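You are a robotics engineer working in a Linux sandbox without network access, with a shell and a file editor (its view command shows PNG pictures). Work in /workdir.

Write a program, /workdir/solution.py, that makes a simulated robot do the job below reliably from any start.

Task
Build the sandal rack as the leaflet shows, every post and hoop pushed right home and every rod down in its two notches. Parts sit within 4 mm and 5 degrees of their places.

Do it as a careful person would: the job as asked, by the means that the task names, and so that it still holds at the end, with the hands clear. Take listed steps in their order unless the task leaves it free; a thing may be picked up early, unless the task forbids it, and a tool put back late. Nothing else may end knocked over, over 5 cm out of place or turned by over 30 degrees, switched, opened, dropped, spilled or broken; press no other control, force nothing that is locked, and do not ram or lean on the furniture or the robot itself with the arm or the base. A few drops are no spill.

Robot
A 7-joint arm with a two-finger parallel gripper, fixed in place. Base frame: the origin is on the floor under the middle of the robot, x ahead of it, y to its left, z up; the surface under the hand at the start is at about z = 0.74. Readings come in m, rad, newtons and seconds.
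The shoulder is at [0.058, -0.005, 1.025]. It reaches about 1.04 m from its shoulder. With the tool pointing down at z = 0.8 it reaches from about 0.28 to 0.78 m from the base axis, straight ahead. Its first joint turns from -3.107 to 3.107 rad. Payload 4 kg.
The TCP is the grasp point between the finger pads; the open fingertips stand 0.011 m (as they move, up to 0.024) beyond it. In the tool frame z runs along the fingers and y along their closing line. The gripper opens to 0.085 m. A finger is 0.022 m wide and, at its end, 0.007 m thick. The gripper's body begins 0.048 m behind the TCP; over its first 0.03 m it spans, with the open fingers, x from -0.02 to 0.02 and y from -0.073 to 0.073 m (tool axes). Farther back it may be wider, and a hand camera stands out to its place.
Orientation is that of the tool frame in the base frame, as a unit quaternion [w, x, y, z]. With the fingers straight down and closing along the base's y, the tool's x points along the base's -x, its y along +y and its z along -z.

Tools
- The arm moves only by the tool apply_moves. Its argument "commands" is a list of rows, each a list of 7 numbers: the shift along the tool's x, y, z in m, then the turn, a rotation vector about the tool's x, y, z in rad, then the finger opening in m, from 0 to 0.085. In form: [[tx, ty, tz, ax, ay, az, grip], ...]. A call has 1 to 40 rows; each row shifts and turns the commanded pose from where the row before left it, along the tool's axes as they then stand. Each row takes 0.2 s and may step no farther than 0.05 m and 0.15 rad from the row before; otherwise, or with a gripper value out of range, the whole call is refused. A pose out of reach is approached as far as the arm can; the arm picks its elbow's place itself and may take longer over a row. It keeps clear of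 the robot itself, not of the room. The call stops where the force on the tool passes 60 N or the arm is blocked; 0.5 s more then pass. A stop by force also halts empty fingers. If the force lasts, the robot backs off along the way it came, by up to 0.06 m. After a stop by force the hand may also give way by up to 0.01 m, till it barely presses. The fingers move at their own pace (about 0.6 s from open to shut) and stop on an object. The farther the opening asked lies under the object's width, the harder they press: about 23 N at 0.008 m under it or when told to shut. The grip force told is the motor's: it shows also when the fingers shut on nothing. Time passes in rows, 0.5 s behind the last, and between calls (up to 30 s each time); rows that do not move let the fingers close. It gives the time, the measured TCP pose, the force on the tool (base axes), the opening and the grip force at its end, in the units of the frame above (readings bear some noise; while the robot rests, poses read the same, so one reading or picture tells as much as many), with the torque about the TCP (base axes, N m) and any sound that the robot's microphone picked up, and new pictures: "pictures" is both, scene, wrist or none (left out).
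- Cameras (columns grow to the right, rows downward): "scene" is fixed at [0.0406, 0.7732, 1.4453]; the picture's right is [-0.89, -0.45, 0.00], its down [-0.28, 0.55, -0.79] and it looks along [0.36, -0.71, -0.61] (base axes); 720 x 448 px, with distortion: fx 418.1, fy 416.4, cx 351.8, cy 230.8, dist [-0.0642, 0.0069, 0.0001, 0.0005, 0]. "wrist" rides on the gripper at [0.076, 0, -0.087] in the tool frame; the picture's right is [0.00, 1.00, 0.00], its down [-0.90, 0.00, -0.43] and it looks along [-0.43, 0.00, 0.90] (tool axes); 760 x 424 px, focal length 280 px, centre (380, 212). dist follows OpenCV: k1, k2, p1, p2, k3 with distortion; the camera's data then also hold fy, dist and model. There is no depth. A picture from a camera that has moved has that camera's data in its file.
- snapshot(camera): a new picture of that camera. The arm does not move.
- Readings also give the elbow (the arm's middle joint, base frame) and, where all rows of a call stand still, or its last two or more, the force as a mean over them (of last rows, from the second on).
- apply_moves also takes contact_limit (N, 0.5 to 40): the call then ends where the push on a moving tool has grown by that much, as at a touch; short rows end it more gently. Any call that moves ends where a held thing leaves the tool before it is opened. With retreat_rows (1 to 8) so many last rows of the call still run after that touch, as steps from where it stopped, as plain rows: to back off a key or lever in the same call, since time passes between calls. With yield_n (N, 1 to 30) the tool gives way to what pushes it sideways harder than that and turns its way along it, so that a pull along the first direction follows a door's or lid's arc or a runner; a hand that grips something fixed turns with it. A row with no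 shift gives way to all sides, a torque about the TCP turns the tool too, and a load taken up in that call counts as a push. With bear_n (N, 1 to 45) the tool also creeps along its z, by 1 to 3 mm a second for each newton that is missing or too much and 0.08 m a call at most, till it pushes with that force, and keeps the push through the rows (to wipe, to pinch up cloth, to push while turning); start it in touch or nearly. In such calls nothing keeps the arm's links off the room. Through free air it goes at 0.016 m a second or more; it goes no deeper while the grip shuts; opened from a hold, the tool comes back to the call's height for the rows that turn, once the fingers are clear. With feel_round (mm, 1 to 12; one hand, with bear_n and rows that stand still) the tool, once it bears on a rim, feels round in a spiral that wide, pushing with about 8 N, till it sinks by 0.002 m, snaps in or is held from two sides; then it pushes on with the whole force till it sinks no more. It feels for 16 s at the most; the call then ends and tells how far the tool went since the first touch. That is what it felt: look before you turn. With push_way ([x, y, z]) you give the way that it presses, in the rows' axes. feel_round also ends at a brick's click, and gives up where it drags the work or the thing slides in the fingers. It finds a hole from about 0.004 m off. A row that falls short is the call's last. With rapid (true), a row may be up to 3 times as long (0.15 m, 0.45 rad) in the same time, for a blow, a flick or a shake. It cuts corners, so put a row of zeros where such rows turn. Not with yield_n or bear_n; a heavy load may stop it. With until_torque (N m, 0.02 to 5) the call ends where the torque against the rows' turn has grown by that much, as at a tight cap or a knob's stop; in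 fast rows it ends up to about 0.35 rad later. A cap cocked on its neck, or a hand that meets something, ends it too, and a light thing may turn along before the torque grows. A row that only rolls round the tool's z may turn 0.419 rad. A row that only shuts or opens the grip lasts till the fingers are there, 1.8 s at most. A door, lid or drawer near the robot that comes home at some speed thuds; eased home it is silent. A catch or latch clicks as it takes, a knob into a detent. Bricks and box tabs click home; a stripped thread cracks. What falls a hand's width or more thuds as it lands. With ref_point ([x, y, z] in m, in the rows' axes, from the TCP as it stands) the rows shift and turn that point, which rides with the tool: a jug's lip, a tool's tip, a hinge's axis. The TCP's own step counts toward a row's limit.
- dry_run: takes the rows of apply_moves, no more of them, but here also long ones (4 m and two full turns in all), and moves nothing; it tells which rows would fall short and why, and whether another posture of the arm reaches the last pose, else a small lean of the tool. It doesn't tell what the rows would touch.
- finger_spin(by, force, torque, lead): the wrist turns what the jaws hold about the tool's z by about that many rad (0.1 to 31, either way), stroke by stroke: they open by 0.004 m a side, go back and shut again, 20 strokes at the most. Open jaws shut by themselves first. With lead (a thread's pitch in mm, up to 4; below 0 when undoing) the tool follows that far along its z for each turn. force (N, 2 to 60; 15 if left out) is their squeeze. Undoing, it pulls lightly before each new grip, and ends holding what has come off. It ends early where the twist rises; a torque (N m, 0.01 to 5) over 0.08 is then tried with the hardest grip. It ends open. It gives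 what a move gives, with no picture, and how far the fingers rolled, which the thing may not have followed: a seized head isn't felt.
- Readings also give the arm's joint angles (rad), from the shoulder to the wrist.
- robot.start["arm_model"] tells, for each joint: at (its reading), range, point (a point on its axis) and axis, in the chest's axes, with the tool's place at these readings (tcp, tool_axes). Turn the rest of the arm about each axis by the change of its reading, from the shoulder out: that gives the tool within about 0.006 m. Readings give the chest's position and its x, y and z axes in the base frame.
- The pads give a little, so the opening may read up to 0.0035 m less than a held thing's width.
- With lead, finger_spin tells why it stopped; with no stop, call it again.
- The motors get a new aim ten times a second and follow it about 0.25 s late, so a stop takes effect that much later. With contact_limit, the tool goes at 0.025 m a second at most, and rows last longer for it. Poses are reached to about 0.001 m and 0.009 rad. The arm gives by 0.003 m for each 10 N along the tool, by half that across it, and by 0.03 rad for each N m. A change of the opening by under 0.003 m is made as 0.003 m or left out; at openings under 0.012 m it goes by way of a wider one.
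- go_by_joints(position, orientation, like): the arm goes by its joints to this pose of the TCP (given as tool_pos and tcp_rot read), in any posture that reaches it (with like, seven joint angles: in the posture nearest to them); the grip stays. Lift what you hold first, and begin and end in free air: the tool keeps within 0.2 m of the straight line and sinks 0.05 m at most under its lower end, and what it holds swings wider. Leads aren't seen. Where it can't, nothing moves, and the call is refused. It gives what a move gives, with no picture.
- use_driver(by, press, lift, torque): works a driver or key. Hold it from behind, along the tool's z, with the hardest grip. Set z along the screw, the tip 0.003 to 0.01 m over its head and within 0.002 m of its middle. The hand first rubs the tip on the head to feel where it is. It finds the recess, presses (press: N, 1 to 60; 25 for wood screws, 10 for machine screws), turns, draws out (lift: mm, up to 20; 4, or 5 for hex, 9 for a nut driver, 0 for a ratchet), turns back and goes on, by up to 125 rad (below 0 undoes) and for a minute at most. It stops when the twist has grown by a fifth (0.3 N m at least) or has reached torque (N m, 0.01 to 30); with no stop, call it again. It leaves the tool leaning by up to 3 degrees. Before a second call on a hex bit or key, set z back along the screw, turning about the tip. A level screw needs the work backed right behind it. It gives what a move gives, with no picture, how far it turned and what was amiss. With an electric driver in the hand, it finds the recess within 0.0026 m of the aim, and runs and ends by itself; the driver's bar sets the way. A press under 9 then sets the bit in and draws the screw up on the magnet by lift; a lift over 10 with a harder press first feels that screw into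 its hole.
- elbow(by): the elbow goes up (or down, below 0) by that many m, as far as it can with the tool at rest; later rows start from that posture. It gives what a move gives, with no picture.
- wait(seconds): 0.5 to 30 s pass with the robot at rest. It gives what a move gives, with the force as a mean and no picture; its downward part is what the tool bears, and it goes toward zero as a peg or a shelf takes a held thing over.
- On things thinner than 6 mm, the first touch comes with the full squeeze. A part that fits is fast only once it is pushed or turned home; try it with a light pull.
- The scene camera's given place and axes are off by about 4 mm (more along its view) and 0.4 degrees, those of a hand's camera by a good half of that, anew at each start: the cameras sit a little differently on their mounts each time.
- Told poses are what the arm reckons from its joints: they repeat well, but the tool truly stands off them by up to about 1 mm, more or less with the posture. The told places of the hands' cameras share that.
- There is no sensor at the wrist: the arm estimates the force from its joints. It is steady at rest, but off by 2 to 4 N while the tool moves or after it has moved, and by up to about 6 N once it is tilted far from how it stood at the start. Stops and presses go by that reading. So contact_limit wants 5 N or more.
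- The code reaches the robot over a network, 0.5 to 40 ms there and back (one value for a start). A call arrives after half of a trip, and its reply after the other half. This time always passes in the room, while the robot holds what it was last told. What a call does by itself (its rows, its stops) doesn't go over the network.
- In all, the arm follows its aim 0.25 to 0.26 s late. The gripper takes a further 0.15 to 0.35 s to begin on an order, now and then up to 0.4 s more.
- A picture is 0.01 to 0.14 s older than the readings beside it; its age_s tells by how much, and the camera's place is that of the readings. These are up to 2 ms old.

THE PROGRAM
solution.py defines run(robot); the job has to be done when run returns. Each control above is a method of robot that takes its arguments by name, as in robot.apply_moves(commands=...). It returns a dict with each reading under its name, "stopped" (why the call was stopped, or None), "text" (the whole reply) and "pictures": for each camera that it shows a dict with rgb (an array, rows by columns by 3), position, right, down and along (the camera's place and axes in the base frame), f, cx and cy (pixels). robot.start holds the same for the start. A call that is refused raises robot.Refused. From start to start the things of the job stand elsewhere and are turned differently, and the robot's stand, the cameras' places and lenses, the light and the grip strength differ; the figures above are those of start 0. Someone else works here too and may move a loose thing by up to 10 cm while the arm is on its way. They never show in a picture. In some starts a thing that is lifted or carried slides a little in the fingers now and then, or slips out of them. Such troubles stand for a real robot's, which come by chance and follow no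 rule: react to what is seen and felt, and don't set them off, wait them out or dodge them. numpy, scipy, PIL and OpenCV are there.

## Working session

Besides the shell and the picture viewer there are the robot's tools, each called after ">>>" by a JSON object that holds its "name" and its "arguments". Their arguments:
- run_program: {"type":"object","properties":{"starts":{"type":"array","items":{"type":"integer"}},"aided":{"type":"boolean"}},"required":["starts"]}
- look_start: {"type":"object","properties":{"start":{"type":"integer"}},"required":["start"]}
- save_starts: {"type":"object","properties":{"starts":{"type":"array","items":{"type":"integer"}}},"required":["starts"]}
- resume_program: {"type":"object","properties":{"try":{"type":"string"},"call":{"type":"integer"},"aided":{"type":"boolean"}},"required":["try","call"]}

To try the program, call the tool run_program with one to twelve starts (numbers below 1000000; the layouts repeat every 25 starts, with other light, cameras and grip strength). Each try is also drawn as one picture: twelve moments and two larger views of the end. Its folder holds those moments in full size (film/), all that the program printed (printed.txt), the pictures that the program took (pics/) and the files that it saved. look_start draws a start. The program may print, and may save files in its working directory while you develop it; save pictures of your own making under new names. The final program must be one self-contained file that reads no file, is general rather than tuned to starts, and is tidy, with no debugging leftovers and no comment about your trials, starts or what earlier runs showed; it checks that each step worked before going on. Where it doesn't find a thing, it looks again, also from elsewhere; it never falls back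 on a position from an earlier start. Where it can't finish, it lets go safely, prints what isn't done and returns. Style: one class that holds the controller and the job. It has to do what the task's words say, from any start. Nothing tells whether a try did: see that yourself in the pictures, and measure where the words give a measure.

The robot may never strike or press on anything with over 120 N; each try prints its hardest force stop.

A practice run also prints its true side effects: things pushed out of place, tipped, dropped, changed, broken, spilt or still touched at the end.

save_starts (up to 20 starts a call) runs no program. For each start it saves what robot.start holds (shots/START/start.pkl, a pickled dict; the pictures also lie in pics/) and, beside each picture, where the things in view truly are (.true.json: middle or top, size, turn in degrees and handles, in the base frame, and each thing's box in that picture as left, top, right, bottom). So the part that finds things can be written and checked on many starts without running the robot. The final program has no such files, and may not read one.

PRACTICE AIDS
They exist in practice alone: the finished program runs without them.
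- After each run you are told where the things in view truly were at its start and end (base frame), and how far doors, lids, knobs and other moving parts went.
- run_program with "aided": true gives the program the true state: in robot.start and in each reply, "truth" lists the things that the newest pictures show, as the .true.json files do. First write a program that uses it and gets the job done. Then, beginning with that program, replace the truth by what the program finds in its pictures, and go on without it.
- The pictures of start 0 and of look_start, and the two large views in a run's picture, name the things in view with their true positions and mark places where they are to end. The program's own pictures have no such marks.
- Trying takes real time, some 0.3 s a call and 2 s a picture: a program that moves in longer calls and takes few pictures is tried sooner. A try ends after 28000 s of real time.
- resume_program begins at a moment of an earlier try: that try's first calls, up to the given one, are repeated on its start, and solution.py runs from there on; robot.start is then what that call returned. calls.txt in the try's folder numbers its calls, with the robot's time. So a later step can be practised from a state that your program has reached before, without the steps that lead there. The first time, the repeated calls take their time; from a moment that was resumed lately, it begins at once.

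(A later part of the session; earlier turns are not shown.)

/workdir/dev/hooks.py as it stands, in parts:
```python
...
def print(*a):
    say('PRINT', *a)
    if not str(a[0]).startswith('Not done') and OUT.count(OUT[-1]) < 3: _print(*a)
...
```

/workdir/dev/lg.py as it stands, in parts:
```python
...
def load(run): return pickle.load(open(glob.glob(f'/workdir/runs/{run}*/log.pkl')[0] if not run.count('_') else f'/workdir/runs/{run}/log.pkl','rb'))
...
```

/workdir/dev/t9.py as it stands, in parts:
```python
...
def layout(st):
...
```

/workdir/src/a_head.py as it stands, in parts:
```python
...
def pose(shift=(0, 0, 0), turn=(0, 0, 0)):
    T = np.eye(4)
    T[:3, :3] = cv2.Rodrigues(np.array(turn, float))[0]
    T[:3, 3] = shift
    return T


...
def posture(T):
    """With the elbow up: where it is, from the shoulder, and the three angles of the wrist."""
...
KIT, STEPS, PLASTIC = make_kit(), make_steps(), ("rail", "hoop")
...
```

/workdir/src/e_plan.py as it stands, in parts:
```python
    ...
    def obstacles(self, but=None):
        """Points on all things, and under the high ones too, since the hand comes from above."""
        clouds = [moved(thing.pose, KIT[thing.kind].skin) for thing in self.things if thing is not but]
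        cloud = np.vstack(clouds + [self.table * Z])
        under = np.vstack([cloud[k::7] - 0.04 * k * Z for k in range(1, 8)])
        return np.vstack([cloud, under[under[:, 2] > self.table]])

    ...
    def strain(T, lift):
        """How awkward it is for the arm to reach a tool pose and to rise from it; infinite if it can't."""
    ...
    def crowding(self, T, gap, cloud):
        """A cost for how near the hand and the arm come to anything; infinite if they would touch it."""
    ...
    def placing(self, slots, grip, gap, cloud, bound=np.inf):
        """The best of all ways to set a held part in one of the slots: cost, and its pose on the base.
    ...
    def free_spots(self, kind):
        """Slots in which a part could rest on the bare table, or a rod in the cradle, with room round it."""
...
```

```bash
cd /workdir/runs; for f in 030_start5025 030_start113 030_start106 030_start101; do echo == $f; grep -E "SETUP|SLOT [0-5]|STOP|SOUND|laid|PRINT Set|    plan|noplan|grip v|peck.*False|find (rail|post) [123]|probe [0-9]+ 30 " $f/trace.txt | sed -e 's/stopped in row/row/; s/the held thing left the tool; the commanded pose is now the measured one \[[^]]*\]/LEFT/; s/left \[.*gap/gap/; s/0.026000000000000002/.026/; s/ feet .*]]//' | grep -v "SLOT [123] post" | cut -c1-150 | head -48; done
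```

```text
== 030_start5025
  SETUP 4.6 .026
SLOT 4 rail call 13 view 13 t 50.5
    probe 18 30 gap 0.026
  laid [ 502.6 -396.9  838.5] [1.0, 0.0, -0.0] [([0.503, -0.397, 0.838], 90)]
  SETUP 0.8 .026
SLOT 4 rail call 38 view 24 t 154.6
    probe 43 30 gap 0.026
    SOUND 44 ['heard: thud']
    STOP 44 row 7: LEFT [0.6286, -0.4532, 1.0286] [0.4, -0.2, -0.2] 0.0
  find rail 1 [[632, -452, 763, 0.95, 2074.0]] views 27
  SETUP 0 0.016
SLOT 0 post call 56 view 39 t 221.9
    probe 61 30 gap 0.0161
  laid [337.  -15.4 800.4] [1.0, 0.0, -0.0] [([0.337, -0.015, 0.8], 0)]
  SETUP 3.6 0.016
SLOT 0 post call 76 view 48 t 322.3
    probe 81 30 gap 0.0161
  laid [ 594.7 -533.5  748.6] [-0.0, 0.0, 1.0] [([0.597, -0.532, 0.748], 90)]
SLOT 0 post call 101 view 65 t 417.6
    plan [ 597.  -532.4  748.6] g 3.6 RELAY  0.016 cost 15.6 tilt 36 [0.7 1.2 1.5]
    probe 107 30 gap 0.0161
  laid [ 583.3 -384.4  800.5] [1.0, -0.0, -0.0] [([0.583, -0.384, 0.8], 0)]
SLOT 0 post call 125 view 76 t 506.8
    plan [ 583.3 -384.4  800.5] g 0   0.016 cost 0.3 tilt 0 [-0.   1.3 -0.5]
    probe 130 30 gap 0.0161
    plan [ 333.1 -445.1  805.7] g 0   0.016 cost 25.2 tilt 0 [0.  0.9 0.2]
    probe 149 30 gap 0.0161
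    plan [ 387.2 -495.1  806.1] g 0   0.016 cost 25.6 tilt 0 [-0.   1.1 -0.2]
    probe 166 30 gap 0.0161
    plan [ 333.  -495.2  806.6] g 0   0.016 cost 25.0 tilt 1 [-0.   1.   0.1]
    probe 183 30 gap 0.0161
SLOT 4 rail call 197 view 104 t 801.2
    plan [ 502.8 -397.2  838.5] g 0.6   .026 cost 6.6 tilt 54 [-0.9  1.3 -0.9]
    probe 202 30 gap 0.026
SLOT 5 rail call 214 view 114 t 857.9
    plan [ 329.8 -254.7  762.6] g 0   .026 cost 25.1 tilt 1 [-0.   0.5  0.8]
    probe 219 30 gap 0.026
PRINT filled 6 calls 233 views 124 real 934 cpu 224 g4.6>[ 1.  0. -0.] noplan noplan a rail slipped out of the fingers noplan g0.0>[ 1.  0. -0.] g3.6>
== 030_start113
  SETUP 2.6 .026
SLOT 4 rail call 15 view 14 t 51.2
    probe 20 30 gap 0.0258
    SOUND 22 ['heard: thud']
    STOP 22 row 6: LEFT [0.3122, -0.2496, 0.9977] [-0.7, 0.6, -1.6] 0.0
    SOUND 23 ['heard: thud, thud']
  find rail 1 [[509, -228, 763, 0.43, -41.0]] views 17
  SETUP 0.6 .026
SLOT 4 rail call 34 view 29 t 156.2
    probe 39 30 gap 0.0258
    SOUND 40 ['heard: thud']
    STOP 40 row 7: LEFT [0.6287, -0.4185, 1.0041] [-0.5, -0.4, 0.4] 0.0
  find rail 2 [[630, -485, 753, 0.86, 1119.0]] views 32
  SETUP 0 0.016
SLOT 0 post call 56 view 46 t 252.2
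    probe 60 30 gap 0.016
  laid [ 332.5 -206.9  799.8] [1.0, 0.0, 0.0] [([0.333, -0.207, 0.8], 0)]
  SETUP 3 0.016
SLOT 0 post call 71 view 55 t 332.8
    probe 76 30 gap 0.016
  laid [ 512.1 -577.   748.1] [0.01, -0.01, 1.0] [([0.511, -0.578, 0.748], 90)]
  SETUP 9 0.016
SLOT 0 post call 93 view 66 t 405.9
    probe 100 30 gap 0.0156
  laid [ 354.4 -313.7  747.9] [0.0, -0.01, 1.0] [([0.352, -0.315, 0.748], 90)]
  find rail 1 [] views 75
  find post 3 [] views 75
SLOT 0 post call 124 view 87 t 517.0
    plan [ 353.3 -322.1  747.9] g 3.6 RELAY  0.016 cost 13.5 tilt 36 [-0.4  1.3 -0.4]
PRINT Setback: a post is not where it was.
  find rail 1 [[508, -228, 763, 0.43, -66.0]] views 88
  find post 2 [[353, -319, 749, 0.64, 131.0]] views 88
SLOT 0 post call 143 view 105 t 654.4
    plan [ 508.3 -228.2  762.9] g 8.2 RELAY  .026 cost 33.0 tilt 12 [0.2 1.1 0.9]
PRINT Setback: a rail is not where it was.
  find rail 1 [[510, -228, 762, 0.43, -55.0]] views 106
  find post 1 [[428, -239, 830, 0.59, 40.0]] views 106
SLOT 0 post call 160 view 118 t 740.9
    plan [ 509.5 -227.8  762.1] g 8 RELAY  .026 cost 37.8 tilt 0 [0.  0.9 1.1]
PRINT Setback: a rail is not where it was.
  find rail 1 [] views 119
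  find post 2 [[332, -496, 806, 0.65, 91.0]] views 119
SLOT 0 post call 182 view 136 t 877.9
    plan [ 353.8 -320.3  750.7] g 3 RELAY  0.016 cost 13.8 tilt 41 [1.6 0.7 0.1]
    probe 187 30 gap 0.0156
  laid [ 469.1 -429.4  799.8] [1.0, 0.0, 0.0] [([0.47, -0.429, 0.8], 180), ([0.387, -0.445, 0.806], 0)]
SLOT 0 post call 204 view 148 t 974.7
    plan [ 469.1 -429.4  799.8] g 0   0.016 cost 0.1 tilt 0 [0.  1.1 0.6]
== 030_start106
  find post 1 [[333, -495, 807, 0.64, 217.0]] views 1
  SETUP 2.6 .026
SLOT 4 rail call 21 view 19 t 104.5
    probe 26 30 gap 0.0258
  laid [ 564.4 -353.7  838.7] [1.0, -0.01, -0.0] [([0.564, -0.354, 0.838], 90)]
  SETUP 0.6 .026
SLOT 4 rail call 43 view 29 t 201.4
    probe 48 30 gap 0.0258
  laid [334.1 -77.9 838.7] [-1.0, -0.0, 0.01] [([0.333, -0.078, 0.838], 90)]
  SETUP 2.6 .026
SLOT 4 rail call 62 view 39 t 279.9
    probe 69 30 gap 0.0258
    grip v 41 [0.8, 0.0, 5.1, -0.0, 12.2, -0.0]
  laid [ 597.4 -585.4  762.8] [0.0, -0.01, -1.0] [([0.596, -0.585, 0.762], 180)]
  SETUP 0 0.016
SLOT 0 post call 86 view 50 t 367.3
    probe 91 30 gap 0.016
  laid [ 484.  -524.   801.6] [1.0, -0.0, 0.0] [([0.483, -0.525, 0.8], 0), ([0.387, -0.545, 0.806], 0)]
  SETUP 3 0.016
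SLOT 0 post call 102 view 59 t 426.2
    probe 108 30 gap 0.016
  laid [347.7  38.5 748.8] [-0.0, 0.0, 1.0] [([0.347, 0.04, 0.748], 90)]
  find post 2 [] views 68
SLOT 0 post call 136 view 76 t 545.1
    plan [347.6  40.1 748.6] g 3 RELAY  0.016 cost 11.7 tilt 42 [1.  0.8 0.1]
    probe 141 30 gap 0.016
  laid [ 495.6 -453.2  803. ] [1.0, 0.0, -0.01] [([0.495, -0.454, 0.8], 0)]
SLOT 0 post call 155 view 85 t 646.7
    plan [ 495.6 -453.2  803. ] g 0   0.016 cost 0.2 tilt 1 [0.  1.2 0.1]
    probe 160 30 gap 0.016
    plan [ 333.9 -394.4  805.9] g 0   0.016 cost 25.0 tilt 0 [0.  0.8 0.2]
    probe 177 30 gap 0.016
    plan [ 388.2 -493.8  807.2] g 0   0.016 cost 25.7 tilt 0 [ 0.   1.1 -0.2]
    probe 195 30 gap 0.016
    plan [ 333.5 -494.7  806.2] g 0   0.016 cost 25.0 tilt 1 [-0.   1.   0.5]
    probe 215 30 gap 0.016
SLOT 4 rail call 228 view 113 t 944.9
    plan [ 564.5 -353.7  838.8] g 0.6   .026 cost 7.8 tilt 54 [ 0.9  1.5 -2.2]
    probe 233 30 gap 0.0258
SLOT 5 rail call 246 view 123 t 999.1
    plan [ 595.9 -585.6  762.8] g 2.6 RELAY  .026 cost 19.9 tilt 36 [-0.8  0.6 -1.7]
    probe 252 30 gap 0.0258
  laid [ 539.7 -385.1  838.8] [1.0, -0.01, 0.0] [([0.539, -0.386, 0.838], 90)]
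SLOT 5 rail call 270 view 134 t 1084.9
    plan [ 539.7 -385.1  838.8] g 0.6   .026 cost 8.0 tilt 54 [ 0.9  1.4 -2.2]
    probe 277 30 gap 0.0258
PRINT Setback: a rail can't be set down the way it is held.
  laid [ 568.6 -549.4  838.6] [1.0, -0.0, -0.0] [([0.568, -0.549, 0.838], 90)]
== 030_start101
  SETUP 6.1 .026
SLOT 4 rail call 15 view 14 t 52.4
    probe 21 30 gap 0.0267
  laid [ 451.6 -509.2  838.9] [1.0, 0.01, 0.0] [([0.451, -0.509, 0.838], 90)]
  SETUP 0.6 .026
SLOT 4 rail call 40 view 25 t 158.0
    probe 45 30 gap 0.026
  laid [ 527.8 -413.8  838.8] [1.0, 0.0, -0.0] [([0.527, -0.413, 0.838], 90)]
  SETUP 5.8 .026
SLOT 4 rail call 60 view 35 t 236.3
    probe 67 30 gap 0.026
  laid [322.4 -24.8 762.9] [-0.0, 0.01, -1.0] []
  SETUP 0 0.016
SLOT 0 post call 88 view 44 t 331.4
    probe 93 30 gap 0.0161
  laid [ 515.1 -397.4  802.1] [1.0, 0.0, -0.0] []
  SETUP 3 0.016
SLOT 0 post call 108 view 54 t 394.2
    probe 114 30 gap 0.0161
  laid [ 456.5 -332.7  748.7] [0.0, 0.0, 1.0] []
SLOT 0 post call 139 view 73 t 503.4
    plan [ 458.4 -332.5  748.8] g 3 RELAY  0.016 cost 14.8 tilt 42 [-0.4  1.5  2.6]
    probe 146 30 gap 0.0161
  laid [ 296.9 -299.5  800.7] [-1.0, -0.0, 0.0] []
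SLOT 0 post call 163 view 82 t 596.1
    plan [ 296.9 -299.5  800.7] g 0   0.016 cost 0.0 tilt 0 [ 0.   0.7 -0.1]
    probe 168 30 gap 0.0161
    plan [ 283.4 -545.8  805.6] g 0   0.016 cost 25.0 tilt 0 [0.  1.1 0.4]
    probe 187 30 gap 0.0161
    plan [ 338.2 -494.3  806.2] g 0   0.016 cost 25.6 tilt 0 [ 0.   1.  -0.3]
    probe 208 30 gap 0.0161
    plan [ 284.2 -494.9  805.9] g 0   0.016 cost 25.0 tilt 1 [0.  1.  0.4]
    probe 226 30 gap 0.0161
SLOT 4 rail call 239 view 110 t 902.0
    plan [323.  -24.7 763. ] g 3.8 RELAY  .026 cost 21.0 tilt 48 [0.7 0.9 0.1]
    probe 245 30 gap 0.026
  laid [ 459.8 -347.8  838.7] [1.0, 0.0, 0.0] [([0.459, -0.348, 0.838], 90)]
SLOT 4 rail call 262 view 119 t 982.5
    plan [ 450.5 -508.2  838.8] g 0.6   .026 cost 8.3 tilt 54 [-0.8  1.7  2.1]
    probe 268 30 gap 0.0264
  peck [-0. -0. -0.] [19.7 19.4] False
    grip v 126 [-0.8, 0.5, 1.5, 0.3, 5.5, -0.0]
SLOT 5 rail call 297 view 132 t 1077.9
    plan [ 459.8 -347.8  838.7] g 5.3 RELAY  .026 cost 15.0 tilt 42 [-1.   0.9 -1. ]
    probe 302 30 gap 0.026
  laid [ 503.4 -556.1  763.2] [0.0, 0.01, 1.0] [([0.503, -0.556, 0.762], 0)]
SLOT 5 rail call 324 view 143 t 1164.0
    plan [ 503.4 -556.1  763.2] g 0.2   .026 cost 0.8 tilt 12 [-0.2  1.1  1.1]
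```

```bash
cd /workdir/dev; export OMP_NUM_THREADS=1; cat > t52.py <<'E'
from t9 import *
from lg import load
L=load('030_start106'); F=[f for f in L['fits'] if f['kind']=='rail' and not f['held'] and abs(f['result'][0][2,0])>.9][0]
b=layout(6); b.table=F['table']; b.things=[Record(kind=k,pose=T,failures=0) for k,T,own in F['things']]; b.base=b.things[0]; b.bench=[t for t in b.things if t.kind=='rod cradle'][0]
a=[t for t in b.things if t.kind=='rail' and abs(t.pose[2,0])>.9][0]; print(a.pose); cloud=b.obstacles(but=a)
sp=[s for s in b.free_spots('rail') if abs(s.pose[2,1])>.9]; print(len(sp))
for tw in KIT['rail'].twins:
  for g in KIT['rail'].grasps:
    if abs(g.tool[2,1])>.9:
        T=a.pose@tw@g.tool; c=b.strain(T,.14)
        if T[2,2]<-.6: print(g.cost,g.width,np.array(posture(T)[1]),round(c,1),round(b.crowding(T,g.opening,cloud),1),sum(b.placing([s],g.grip,g.opening,cloud)[1] is not None for s in sp)) if g.cost in(2.8,4,7) else 0
E
python3 t52.py
```

```text
[[-0.   -0.79 -0.61  0.56]
 [ 0.    0.61 -0.79 -0.35]
 [ 1.   -0.    0.    0.84]
 [ 0.    0.    0.    1.  ]]
3
2.8 0.026000000000000002 [-2.98  0.19  3.01] inf 0 0
2.8 0.026000000000000002 [ 0.02  2.4  -3.11] inf 0 0
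4 0.026000000000000002 [-0.09  0.24  0.12] 2.5 0 0
4 0.026000000000000002 [ 0.01  2.25 -3.11] inf 0 0
7 0.044 [-0.08  0.41  0.12] 1.0 0 0
7 0.044 [ 0.02  2.32 -3.1 ] inf 0 0
2.8 0.026000000000000002 [0.02 2.34 0.03] inf 0 0
2.8 0.026000000000000002 [-3.05  0.33 -0.06] inf 0 0
4 0.026000000000000002 [0.01 2.19 0.03] inf 0 0
4 0.026000000000000002 [-0.19  0.11 -2.92] inf 0 0
7 0.044 [0.02 2.11 0.04] inf 0 0
7 0.044 [-2.5   0.05 -0.59] inf 0 0
```

```bash
cd /workdir; ls; wc -l src/*.py; cat dev/build.sh; cat src/a_head.py src/b_move.py
```

```text
dev
pics
runs
shots
solution.py
src
start0
  349 src/a_head.py
  113 src/b_move.py
  215 src/c_see.py
  272 src/d_find.py
  165 src/e_plan.py
  303 src/f_job.py
    8 src/z_tail.py
 1425 total
#!/bin/bash
# usage: build.sh [STOP_AT]  (dev build with hooks) | build.sh final
cd /workdir; cat src/*.py > solution.py
if [ "$1" != final ]; then cat dev/hooks.py >> solution.py; echo "STOP_AT = ${1:-99}; DROPS = ${2:-[]}" >> solution.py; fi
python3 -c "import ast;ast.parse(open('solution.py').read());exec(open('solution.py').read())"; wc -l solution.py
"""Builds the sandal rack in the leaflet's order: 4 posts, 2 rails, 3 rods, the same again, 2 hoops.

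All parts are found with the wrist camera by matching their outlines. A part is measured where it
lies, again in the fingers before it is fitted, and once more after it has been let go.
Poses are 4 x 4 matrices in metres. A part's own x runs along its length.
"""
from contextlib import suppress
from itertools import product
from operator import attrgetter, itemgetter
from types import SimpleNamespace as Record

import cv2
import numpy as np
from numpy.linalg import inv, norm
from scipy.ndimage import gaussian_filter, map_coordinates
from scipy.optimize import least_squares
from scipy.spatial import KDTree
from scipy.spatial.distance import cdist
from scipy.spatial.transform import Rotation

MM, PI, BOTH = 0.001, np.pi, (-1, 1)
X, Y, Z = np.eye(3)


# -------------------------------------------------------------------- geometry

def pose(shift=(0, 0, 0), turn=(0, 0, 0)):
    T = np.eye(4)
    T[:3, :3] = cv2.Rodrigues(np.array(turn, float))[0]
    T[:3, 3] = shift
    return T


def rotvec(T):
    return Rotation.from_matrix(T[:3, :3]).as_rotvec()


def moved(T, points):
    return np.asarray(points) @ T[:3, :3].T + T[:3, 3]


def raised(T, height):
    return pose(height * Z) @ T


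def unit(v):
    return v / np.maximum(norm(v, axis=-1, keepdims=True), 1e-12)


def swing(a, b):
    """The shortest turn from one direction to another, as a rotation vector."""
    return unit(np.cross(a, b)) * np.arctan2(norm(np.cross(a, b)), np.dot(a, b))


def circle(centre, axis, radius, count=32):
    """Points of a circle, and the directions from its centre to them."""
    u = unit(np.cross(axis, Y))
    angle = np.linspace(0, 2 * PI, count, endpoint=False)[:, None]
    spokes = np.cos(angle) * u + np.sin(angle) * np.cross(axis, u)
    return centre + radius * spokes, spokes


def lathe(centre, axis, profile):
    """Points of a turned solid; the profile lists (way along the axis, radius)."""
    return np.vstack([circle(centre + way * axis, axis, r)[0] for way, r in profile])


def block(xs, ys, zs, bevel=0.0):
    points = np.array(list(product(xs, ys, zs)), float)
    inward = -np.sign(points - points.mean(0)) * bevel
    return np.vstack([points + inward * (1 - keep) for keep in np.eye(3)]) if bevel else points


def corners(boxes):
    return np.vstack([block(*box.T) for box in boxes])


def skin(box):
    """Points all over a box."""
    points = block(*(np.linspace(a, b, int((b - a) / 0.009) + 2) for a, b in box.T))
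    return points[((points == box[0]) | (points == box[1])).any(1)]


def distances(points, boxes):
    """How far each point lies outside the nearest box."""
    return norm(points[:, None] - np.clip(points[:, None], boxes[:, 0], boxes[:, 1]), axis=2).min(1)


DOWN, UPRIGHT = pose(turn=PI * X), pose(turn=-PI / 2 * Y)

# -------------------------------------------------------------------- the arm

SHOULDER, UPPER_ARM, FOREARM, HAND = np.array((0.06, 0, 1.025)), 0.4208, 0.3143, 0.3095
NEAREST, FARTHEST, MOST_BEND, OPEN = 0.245, 0.722, 1.98, 0.085


def from_polar(radius, bearing, height, lean_x=0.0, lean_y=0.0, spin=0.0):
    """A tool pose as seen from the shoulder; with no spin the camera faces away from the robot."""
    arm = pose(SHOULDER * (1, 1, 0), bearing * Z) @ pose((radius, 0, height), (lean_x, lean_y, 0))
    return arm @ pose(turn=spin * Z) @ DOWN


def to_polar(T):
    x, y, _ = T[:3, 3] - SHOULDER
    local = pose(turn=-np.arctan2(y, x) * Z) @ T @ DOWN
    lean = swing(Z, local[:3, 2])
    return np.array((np.hypot(x, y), np.arctan2(y, x), T[2, 3], *lean[:2], rotvec(pose(turn=-lean) @ local)[2]))


def wrist_of(T):
    return T[:3, 3] - HAND * T[:3, 2] - SHOULDER


def posture(T):
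    """With the elbow up: where it is, from the shoulder, and the three angles of the wrist."""
    wrist = wrist_of(T)
    reach, side = norm(wrist), unit(np.cross(Z, wrist))
    along = (UPPER_ARM ** 2 - FOREARM ** 2 + reach ** 2) / (2 * reach)
    elbow = (along * wrist + np.sqrt(max(UPPER_ARM ** 2 - along ** 2, 0)) * np.cross(wrist, side)) / reach
    forearm = unit(wrist - elbow)
    R = np.array((np.cross(forearm, side), -side, forearm)) @ T[:3, :3]
    return elbow, (np.arctan2(-R[1, 2], -R[0, 2]), np.arccos(min(R[2, 2], 1)), np.arctan2(-R[2, 1], R[2, 0]))


def within_reach(T):
    """The pose, shifted on the level toward the robot or away from it, and leant, as far as the arm needs."""
    for _ in range(30):
        wrist = wrist_of(T)
        level = wrist * (1, 1, 0)
        low, high = (np.sqrt(max(limit ** 2 - wrist[2] ** 2, 0.03)) for limit in (NEAREST, FARTHEST))
        T = pose(unit(level) * np.clip(norm(level), low, high) - level) @ T
        elbow, (_, bend, _) = posture(T)
        if bend < MOST_BEND:
            break
        T = T @ pose(turn=0.02 * unit(np.cross(Z, (wrist_of(T) - elbow) @ T[:3, :3])))
    return T


def tip_reach(gap):
    """How far the fingertips stand beyond the TCP; they swing forward as they close."""
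    return np.sqrt(0.0575 ** 2 - (gap / 2 - 0.0057) ** 2) - 0.0333


def hand_boxes(gap):
    """Fingers and links, then palm, wrist and camera, as boxes in the tool frame."""
    tip, half = tip_reach(gap) / MM, gap / 2 / MM
    knuckle = half + 31
    steps = [(11, half, half + 8, 0, 10), (11, half, half + 12, 10, 22), (11, half, half + 18, 22, 38),
             (15, half + 1, half + 26, 38, 45), (20, min(half, 30), knuckle + 1, 45, 60),
             (20, min(half, 18), max(knuckle, (knuckle + 68) / 2), 60, 75), (20, 6, max(knuckle, 67), 75, 105)]
    boxes = [((-w, min(i * a, i * b), tip - top), (w, max(i * a, i * b), tip - low))
             for w, a, b, low, top in steps for i in BOTH]
    boxes += [((-31, -38, -85), (31, 38, -63)), ((-44, -44, -310), (44, 44, -85)),
              ((44, -24, -125), (104, 24, -72)), ((44, -48, -190), (85, 48, -145))]
    return np.array(boxes) * MM


# -------------------------------------------------------------------- the kit, in mm and degrees

# Colour weights that tell an edge's inner side from its outer one. Chrome may differ in any way.
TEAL, DARK, LIGHT = (-0.8, 0.56, 0.24), (-0.58, -0.58, -0.58), (0, 1, 0)
SHEEN, CHROME = (-0.3, 0, 0.95), (0, 0, 0)
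SOCKETS = [np.array((160 * i, 85 * j, 0)) for i, j in product(BOTH, BOTH)]
STAND_HOLES = [np.array((x, 27 * j, 0)) for x, j in product((-75, -25, 25, 75), BOTH)]
NOTCHES = (-50, 0, 50)


def shape(solids, rims=(), creases=(), bulk=None, spacing=0.015, enough=0.42, **traits):
    """A kind of thing: convex solids (points, colour), and the sharp edges on its faces.

    A rim is (centre, face normal, radius, colour); a crease is (one end, other end, outward).
    bulk lists the pieces that it is made of, if it is hollow within its outline.
    The thing counts as seen where at least the share "enough" of its edge points is found.
    """
    marks = []
    for centre, face, radius, colour in rims:
        marks += [(p * MM, out, face, colour) for p, out in zip(*circle(centre, face, radius, 40))]
    for one, other, out in creases:
        marks += [(p * MM, out, Z, DARK) for p in np.linspace(one, other, 8)]
    bounds = np.array([(points.min(0), points.max(0)) for points, _ in solids]) * MM
    boxes = np.array([(points.min(0), points.max(0)) for points in bulk]) * MM if bulk else bounds
    return Record(solids=[(points * MM, colour) for points, colour in solids], bounds=bounds, boxes=boxes,
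                  marks=np.array(marks, float).reshape(-1, 4, 3), skin=np.vstack([skin(box) for box in boxes]),
                  spacing=spacing, enough=enough, afar=0.24, **traits)


def spine(*joints):
    """Points along a chain of straight lines in the x-z plane, about a centimetre apart."""
    joints = np.insert(joints, 1, 0, axis=1)
    return np.vstack([np.linspace(a, b, int(norm(b - a) / 10) + 1) for a, b in zip(joints, joints[1:])]) * MM


def lying(height, *rolls):
    return [pose(height * MM * Z, np.radians(roll) * X) for roll in rolls]


def grasps(width, places, bites, pitches, rolls, frame=pose(), slack=20, rough=False, skew=0.0):
    """Grasps across a frame's x axis. The tables give a cost for each place along that axis, for how
    far the fingertips go past it, and for the hand's pitch along it and its roll round it.
    A rough grasp is only good for laying a part down elsewhere. A skew one turns the part as the fingers shut."""
    found = []
    for choice in product(places.items(), bites.items(), pitches.items(), rolls.items()):
        (along, bite, pitch, roll), costs = zip(*choice)
        place, pitch = frame @ pose(along * MM * X), np.radians(pitch)
        tips = pose(MM * np.sign(np.cos(pitch)) * (11 * abs(np.sin(pitch)) - bite) * Z, pitch * Y)
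        hand = pose(turn=np.radians(roll) * X) @ tips @ DOWN @ pose(-tip_reach(width * MM) * Z)
        found.append(Record(tool=place @ pose(turn=skew * Z) @ hand, grip=inv(place @ hand), frame=place,
                            cost=sum(costs), rough=rough, width=width * MM, opening=(width + slack) * MM))
    return found


def handling(count, rolls, feet, tops, *families):
    """How a part is handled: its symmetries, where it is seated and pressed, and its grasps."""
    twins = [pose(turn=flip * Z) @ pose(turn=2 * PI * k / rolls * X) for flip in (0, PI) for k in range(rolls)]
    return dict(count=count, twins=twins, feet=np.array(feet) * MM, tops=np.array(tops) * MM, grasps=sum(families, []))


def either_way(costs):
    return {i * value: cost for value, cost in costs.items() for i in BOTH}


def make_kit():
    tray = np.vstack([lathe((182 * i, 107 * j, 0), Z, ((1, 8), (13, 8))) for i, j in product(BOTH, BOTH)])
    sockets = [lathe(c, Z, ((5, 13), (31, 13))) for c in SOCKETS]
    walls = [block((i * x, i * 190), (i * y, i * 115), (0, 13)) for x, y in ((185, -115), (-190, 110)) for i in BOTH]
    post = ((-60, 6.2), (-52, 8), (52, 8), (60, 6.2))
    rail = [block((i * a, i * b), (-13, 13), (low, 22), 0.8)
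            for i in BOTH for a, b, low in ((6.5, 43.5, -4), (56.5, 74, -4), (72, 98, -22))]
    bend = [circle((60 + 25 * np.sin(a), 0, 25 * np.cos(a) - 25), (np.cos(a), 0, -np.sin(a)), 7.8)[0]
            for a in np.linspace(0, PI / 2, 6)] + [lathe(85 * X, Z, ((-62, 7.8), (-70, 6.2)))]
    rings = [ring * (-1, 1, 1) for ring in bend[::-1]] + bend
    legs = [pose(85 * MM * X, i * PI / 2 * Y) @ pose(turn=j * PI / 2 * X) for i, j in product(BOTH, BOTH)]
    beam, foot = pose(0.009 * Z), pose((0.085, 0, -0.022), PI / 2 * Z) @ DOWN
    pad = np.vstack([block((-w - 0.2, w - 0.2), (42.5, 49.5), (-26, z)) for w, z in ((11, 7.5), (8, 10.5))])
    straight, shallow = {0: 0}, {6: 0, 4.5: 1}
    pitches = either_way({0: 0, 12: 0.2, 24: 0.4, 36: 0.6, 48: 0.8})
    steep, sideways = {**pitches, 60: 2, -60: 2}, either_way({90: 0})
    return {
        "base": shape(
            [(tray, DARK)] + [(points, TEAL) for points in sockets],
            [(c + 31 * Z, Z, r, colour) for c in SOCKETS for r, colour in ((13.1, LIGHT), (8, DARK))],
            bulk=[block((-190, 190), (-115, 115), (0, 5))] + walls + sockets,
            spacing=0.04, rests=lying(0, 0), play=(0.004, 0.004, 0, 0, 0, 0.015)),
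        "post": shape(
            [(lathe(0, X, post), SHEEN)], [(60 * i * X, i * X, 6.2, CHROME) for i in BOTH],
            enough=0.58, rests=[raised(UPRIGHT, 0.066)] + lying(10, 0), play=(0.003, 0.003, 0.003, 0, 0.02, 0.02),
            core=spine((-55, 0), (55, 0)),
            **handling(8, 16, [-60 * X], [60 * X],
                       grasps(16, {22: 0}, {11: 0}, {90: 0, 78: 1, 102: 1}, straight),
                       grasps(16, {26: 2}, {17: 0}, dict.fromkeys((54, 66, 114, 126), 0), straight),
                       grasps(16, {40: 3}, shallow, either_way({30: 0, 42: 0, 54: 0}), straight, rough=True),
                       grasps(16, either_way({0: 3, 30: 4}), shallow, pitches, straight, rough=True),
                       *(grasps(16, {0: 9}, {6: 0}, {36: 0, 48: 0}, straight, slack=40, rough=True, skew=0.7 * i)
                         for i in BOTH))),
        "rail": shape(
            [(points, TEAL) for points in rail + [block((-74, 74), (-13, 13), (-4, 12), 0.8)]],
            [((85 * i, 0, 22 * j), j * Z, 8.1, DARK) for i, j in product(BOTH, BOTH)],
            [((n + 6.5 * i, -10, 22), (n + 6.5 * i, 10, 22), i * X) for n in NOTCHES for i in BOTH],
            rests=lying(22, 0, 180) + lying(13, 90, -90), play=(0.003, 0.003, 0.002, 0.005, 0.005, 0.02),
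            core=spine((-88, -14), (-88, 5), (88, 5), (88, -14)),
            turns=np.linspace(-0.2 * Y, 0.2 * Y, 3), wobble=(0.002, 0.0005, 0.003, 0.01, 0.06, 0.004),
            **handling(4, 1, [(85 * i, 0, -22) for i in BOTH], [(68 * i, 0, 22) for i in BOTH],
                       grasps(26, either_way({0: 0, 25: 2, 40: 4}), {5: 0, -3: 1, -10: 3}, pitches, straight),
                       grasps(26, either_way({25: 2, 60: 4}), {10: 0, 5: 1}, steep,
                              {**either_way({0: 0, 15: 0.5, 30: 1, 40: 2}), 180: 0}, beam, 28, rough=True),
                       grasps(26, {25: 2}, {9: 0, 5: 1}, steep, sideways, beam, 46, rough=True),
                       grasps(44, {85: 5}, {9: 0, 2: 1}, steep, sideways, slack=16, rough=True),
                       grasps(26, {0: 8}, {13: 0}, pitches, straight, foot, rough=True),
                       *(grasps(26, {0: 8}, {5: 0}, {pitch: pitches[pitch]}, straight,
                                raised(leg, -MM * (17 + max(pitch * leg[2, 0], 0) / 3)), rough=True)
                         for leg, pitch in product(legs, pitches)),
                       grasps(37, {0: 14}, {8: 0}, pitches, straight, pose((0.025, 0, 0.022), PI / 2 * Z), 5.5,
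                              rough=True))),
        "rod": shape(
            [(lathe(0, X, ((-176.5, 6), (176.5, 6))), SHEEN)]
            + [(lathe(0, i * X, ((176.5, 9), (183.5, 9), (184.5, 8))), DARK) for i in BOTH],
            spacing=0.03, rests=lying(15, 0), play=(0.004, 0.003, 0.003, 0, 0.02, 0.02),
            core=spine((-172, 0), (172, 0)),
            **handling(6, 30, [160 * i * X for i in BOTH], [160 * i * X for i in BOTH],
                       grasps(12, either_way({0: 0, 15: 2, 30: 4}), {13: 0, 10: 0.5, 6.5: 1}, pitches, straight),
                       grasps(12, either_way({a: a / 20 for a in range(45, 160, 15)}), {10: 0, 6.5: 1}, pitches,
                              straight, rough=True))),
        "hoop": shape(
            [(np.vstack(pair), TEAL) for pair in zip(rings, rings[1:])],
            enough=0.55, rests=lying(76, 0) + lying(9, 90, -90), play=(0.003, 0.003, 0.003, 0.03, 0.01, 0.02),
            core=spine((-85, -65), (-85, -17), (-68, 0), (68, 0), (85, -17), (85, -65)),
            turns=np.linspace(-0.3 * X, 0.3 * X, 9), wobble=(0, 0.0005, 0.003, 0.015, 0.002, 0.01),
            **handling(2, 1, [(85 * i, 0, -70) for i in BOTH], [(55 * i, 0, 8) for i in BOTH],
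                       grasps(16, straight, {20: 0, 6: 3}, {pitch: 3 * cost for pitch, cost in pitches.items()},
                              either_way({0: 0.5, 10: 0, 20: 0.5})),
                       grasps(16, {0: 3}, shallow, pitches, either_way(dict.fromkeys((45, 70, 90, 110, 150), 0)),
                              rough=True),
                       *(grasps(16, {0: 3}, shallow, {**pitches, 56 * leg[2, 0]: 1}, straight, raised(leg, -0.038),
                                rough=True) for leg in legs))),
        "open pads": shape([(pad * (1, i, 1), CHROME) for i in BOTH]),
        "post end": shape([(lathe(0, X, ((-62.5, 6.2), (-54, 8), (-25, 8))), CHROME)], spacing=0.003),
        "eight posts": shape(
            [(lathe(c + 66 * Z, Z, ((-36, 8),) + post[2:]), CHROME) for c in STAND_HOLES],
            [(c + 126 * Z, Z, 6.2, CHROME) for c in STAND_HOLES],
            rests=lying(0, 0), play=(0.002, 0.002, 0.001, 0, 0, 0.03)),
        "post stand": shape([(block((-100, 100), (-52, 52), (0, 30)), CHROME)]),
        "rod cradle": shape([(block((-65, 205), (y - 8, y + 8), (0, 20)), CHROME) for y in (710, 910)]),
        "hoop stand": shape([(block((-110, 110), (-25, 25), (-76, -54)), CHROME)]),
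    }


def make_steps():
    """The leaflet: for each step the kind of part, how deep it sinks in, and its places on the base."""
    steps = []
    for tier in (0, 124):
        steps += [("post", 20 if tier else 26, [pose(MM * (c + (65 + tier) * Z)) @ UPRIGHT for c in SOCKETS]),
                  ("rail", 20, [pose(MM * (160 * i * X + (127 + tier) * Z), PI / 2 * Z) for i in BOTH]),
                  ("rod", 11, [pose(MM * (n * Y + (144 + tier) * Z)) for n in NOTCHES])]
    return steps + [("hoop", 20, [pose(MM * (160 * i * X + 323 * Z), PI / 2 * Z) for i in BOTH])]


KIT, STEPS, PLASTIC = make_kit(), make_steps(), ("rail", "hoop")
CELL, CHART_CORNER, CHART_SIZE = 0.002, (0.1, -0.95), (430, 900)
# The post stand is screwed to the bench. From it: the wall, the top, its bare part (any turn), the strip in which
# the leaflet stands, and the notches of the rods' cradle.
WALL, BENCH_TOP, BARE_TOP = -0.275, ((-0.135, -0.28), (0.59, 1.07)), ((-0.03, -0.12, -PI), (0.25, 0.52, PI))
LEAFLET = np.array(((0.27, 0.13, 0), (0.41, 0.72, 0.03)))
CRADLE = [pose((x, 0.81, 0.018), PI / 2 * Z) for x in np.linspace(-0.042, 0.183, 6)]
POST_ON_STAND, RAIL_ON_END = raised(UPRIGHT, 0.09), raised(UPRIGHT, 0.098)
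# Where the way into a slot is tried, in turn: shifts along the base's x and y, and a turn about the upright.
PECKS_ROUND = [0 * X, 0 * X] + [p for k in (1, 2) for p in circle(0, Z, 0.0014 * k, 6 * k)[0]]
PECKS_ALONG = [k * 0.003 * X for k in (0, 0, 1, -1, 2, -2, 3, -3)]
PECKS_PAIRED = [i * MM * np.array(p) for p in ((0, 0, 0), (2, 0, 0), (0, 2, 0), (1.4, 0, 16), (1.4, 0, -16),
                                               (3.6, 0, 0), (0, 3.6, 0)) for i in BOTH]
PECKS = {"post": PECKS_ROUND, "rod": PECKS_ALONG, "rail": PECKS_PAIRED, "hoop": PECKS_PAIRED}
# From where a held part's slot is looked at, along the tool's axes.
OUTLOOKS = {"post": [0 * X], "rod": [0.09 * X], **dict.fromkeys(PLASTIC, (0.07 * Y, -0.07 * Y))}
SURVEY = ((0.42, 1.0), (0.45, 0.5), (0.66, 0.4), (0.47, 0), (0.45, -0.5), (0.68, -0.45), (0.72, -0.8), (0.52, -1.05))


class RackBuilder:
    """Drives the arm and builds the rack. A step that fails raises RuntimeError with the reason."""

    def __init__(self, robot):
        self.robot = robot
        self.random = np.random.default_rng(0)
        self.mount, self.camera_seats = np.eye(4), []
        self.table, self.jaws, self.rounds = 0.74, OPEN, -1
        self.things, self.in_stand, self.missed, self.lost_at = [], [], [], {kind: [] for kind in KIT}
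        self.base, self.bench, self.held, self.grasp = None, None, None, None
        self.slots = [Record(step=step, kind=kind, depth=depth * MM, place=place, sway=0 * X, cost=0, part=None,
                             sure=True, tries=0)
                      for step, (kind, depth, places) in enumerate(STEPS, 2) for place in places]
        self.read(robot.start)

    # ---------------------------------------------------------------- moving

    def read(self, reply):
        self.tool = pose(reply["tool_pos"], Rotation.from_quat(np.roll(reply["tcp_rot"], -1)).as_rotvec())
        self.gap, self.stopped = reply["finger_gap"], reply["stopped"]
        self.elbow, self.twist = reply["elbow"] - SHOULDER, reply["joint angles"][2]
        picture = (reply.get("pictures") or {}).get("wrist")
        if picture:
            axes = np.transpose([picture[name] for name in ("right", "down", "along")])
            told = pose(picture["position"], rotvec(axes))
            self.camera_seats.append(inv(self.tool) @ told)
            self.tool = told @ inv(np.mean(self.camera_seats, 0))
            image = cv2.GaussianBlur(picture["rgb"].astype(np.float32), (0, 0), 0.7)
            self.view = Record(told=told, tool=self.tool, image=image, level=float(np.median(image)), f=picture["f"],
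                               centre=np.array((picture["cx"], picture["cy"])) - 0.5, gap=self.gap,
                               size=np.array(image.shape[1::-1]), held=self.held)

    def send(self, poses, look=False, **options):
        """Runs the tool through the poses, and notices if the part in the fingers is gone."""
        steps = [inv(a) @ b for a, b in zip([self.tool] + poses, poses + poses[-1:])]
        rows = [[*step[:3, 3].tolist(), *rotvec(step).tolist(), float(self.jaws)] for step in steps]
        for k in range(0, len(rows), 40):
            self.read(self.robot.apply_moves(commands=rows[k:k + 40], pictures="wrist" if look else "none", **options))
            if self.stopped:
                break
        if self.held and (self.gap < self.grasp.width / 2 or "left the tool" in str(self.stopped)):
            part, self.held = self.held, None
            self.lost_at[part.kind].append(self.tool[:3, 3])
            raise RuntimeError(f"a {part.kind} slipped out of the fingers")

    def line(self, target, step=0.03):
        shift, turn = (target - self.tool)[:3, 3], rotvec(inv(self.tool) @ target)
        count = int(max(norm(shift) / step, norm(turn) / 0.1)) + 1
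        return [pose(shift * k / count) @ self.tool @ pose(turn=turn * k / count) for k in range(1, count + 1)]

    def move(self, poses, look=False):
        """A move through free air."""
        self.send(poses, look)
        if norm((self.tool - poses[-1])[:3, 3]) > 0.02:
            raise RuntimeError(f"the arm fell short ({self.stopped})")

    def probe(self, target, force, step=0.002, look=False):
        """A slow move that ends at a touch; tells whether it got there. The force is noisy, so it tries twice."""
        for _ in range(2):
            self.send(self.line(target, step), look, contact_limit=force)
            if not self.stopped:
                break
        return norm((self.tool - target)[:3, 3]) < (0.003 if self.stopped else 0.012)

    def set_jaws(self, gap, look=False):
        self.jaws = gap
        self.send([self.tool], look)

    def settle(self, target, points):
        """Corrects the arm's small errors until these points of the tool frame are where they should be."""
        self.probe(target, 6, 0.003)
        for _ in range(4):
            errors = moved(target, points) - moved(self.tool, points)
            if self.stopped or abs(errors[:, :2]).max() < 0.0006:
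                break
            middle = moved(self.tool, points).mean(0)
            change = pose(middle + 0.8 * errors.mean(0), 0.6 * rotvec(target @ inv(self.tool))) @ pose(-middle)
            self.move([change @ self.tool])

    def clear_height(self, poses):
        """How high the TCP must be for the hand and its load, turned like these poses, to pass over everything."""
        points = corners(hand_boxes(self.gap))
        if self.held:
            points = np.vstack([points, moved(self.held.grip, KIT[self.held.kind].skin)])
        return self.skyline() + 0.04 - min((points @ T[2, :3]).min() for T in poses)

    def travel(self, target):
        """Goes up, round above everything at a moderate radius, and gently down; gives a picture."""
        start, end = to_polar(self.tool), to_polar(target)
        height = max(self.clear_height([from_polar(*q) for q in np.linspace(start, end, 5)]), min(start[2], end[2]))
        stops = np.array((start, start, start, end, end))
        stops[1:, 2], stops[2:4, 0] = height, np.median((start[0], end[0], 0.45))
        stops[[1, 4], 2] = np.maximum(height, (start[2], end[2]))
        poses = [within_reach(from_polar(*q)) for a, b in zip(stops, stops[1:]) for q in np.linspace(a, b, 120)]
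        path = [self.tool]
        for T in poses:
            step = inv(path[-1]) @ T
            if norm(step[:3, 3]) > 0.03 or norm(rotvec(step)) > 0.09:
                path.append(T)
        arrived = height < end[2] + 0.003
        self.move(path[1:] + poses[-1:], look=arrived)
        sag = posture(self.tool)[0][2] - self.elbow[2]
        if sag > 0.015:
            self.read(self.robot.elbow(by=float(sag)))
        if (sag > 0.015 or not arrived) and not self.probe(within_reach(target), 10, 0.02, look=True):
            raise RuntimeError("something is in the hand's way")
        return self.view

    def rise(self):
        height = self.clear_height([self.tool]) + 0.04 - self.tool[2, 3]
        if height > 0:
            self.send(self.line(within_reach(raised(self.tool, height)), 0.015))

    def unfold(self):
        """Brings the arm into the elbow-up posture in which its joints can turn far either way.

        With the upper arm upright, the shoulder can untwist without swinging the hand.
        """
        self.rise()
        bearing = float(to_polar(self.tool)[1])
        T = within_reach(from_polar(0.35, bearing, max(self.table + 0.38, self.clear_height([self.tool]) + 0.1)))
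        if self.base:
            self.send(self.line(T))
        orientation = np.roll(Rotation.from_matrix(T[:3, :3]).as_quat(), 1)
        with suppress(self.robot.Refused):
            self.read(self.robot.go_by_joints(position=T[:3, 3].tolist(), orientation=orientation.tolist(),
                                              like=[bearing, 0.1, 0, 1.5, 0, 1.5, 0]))
```

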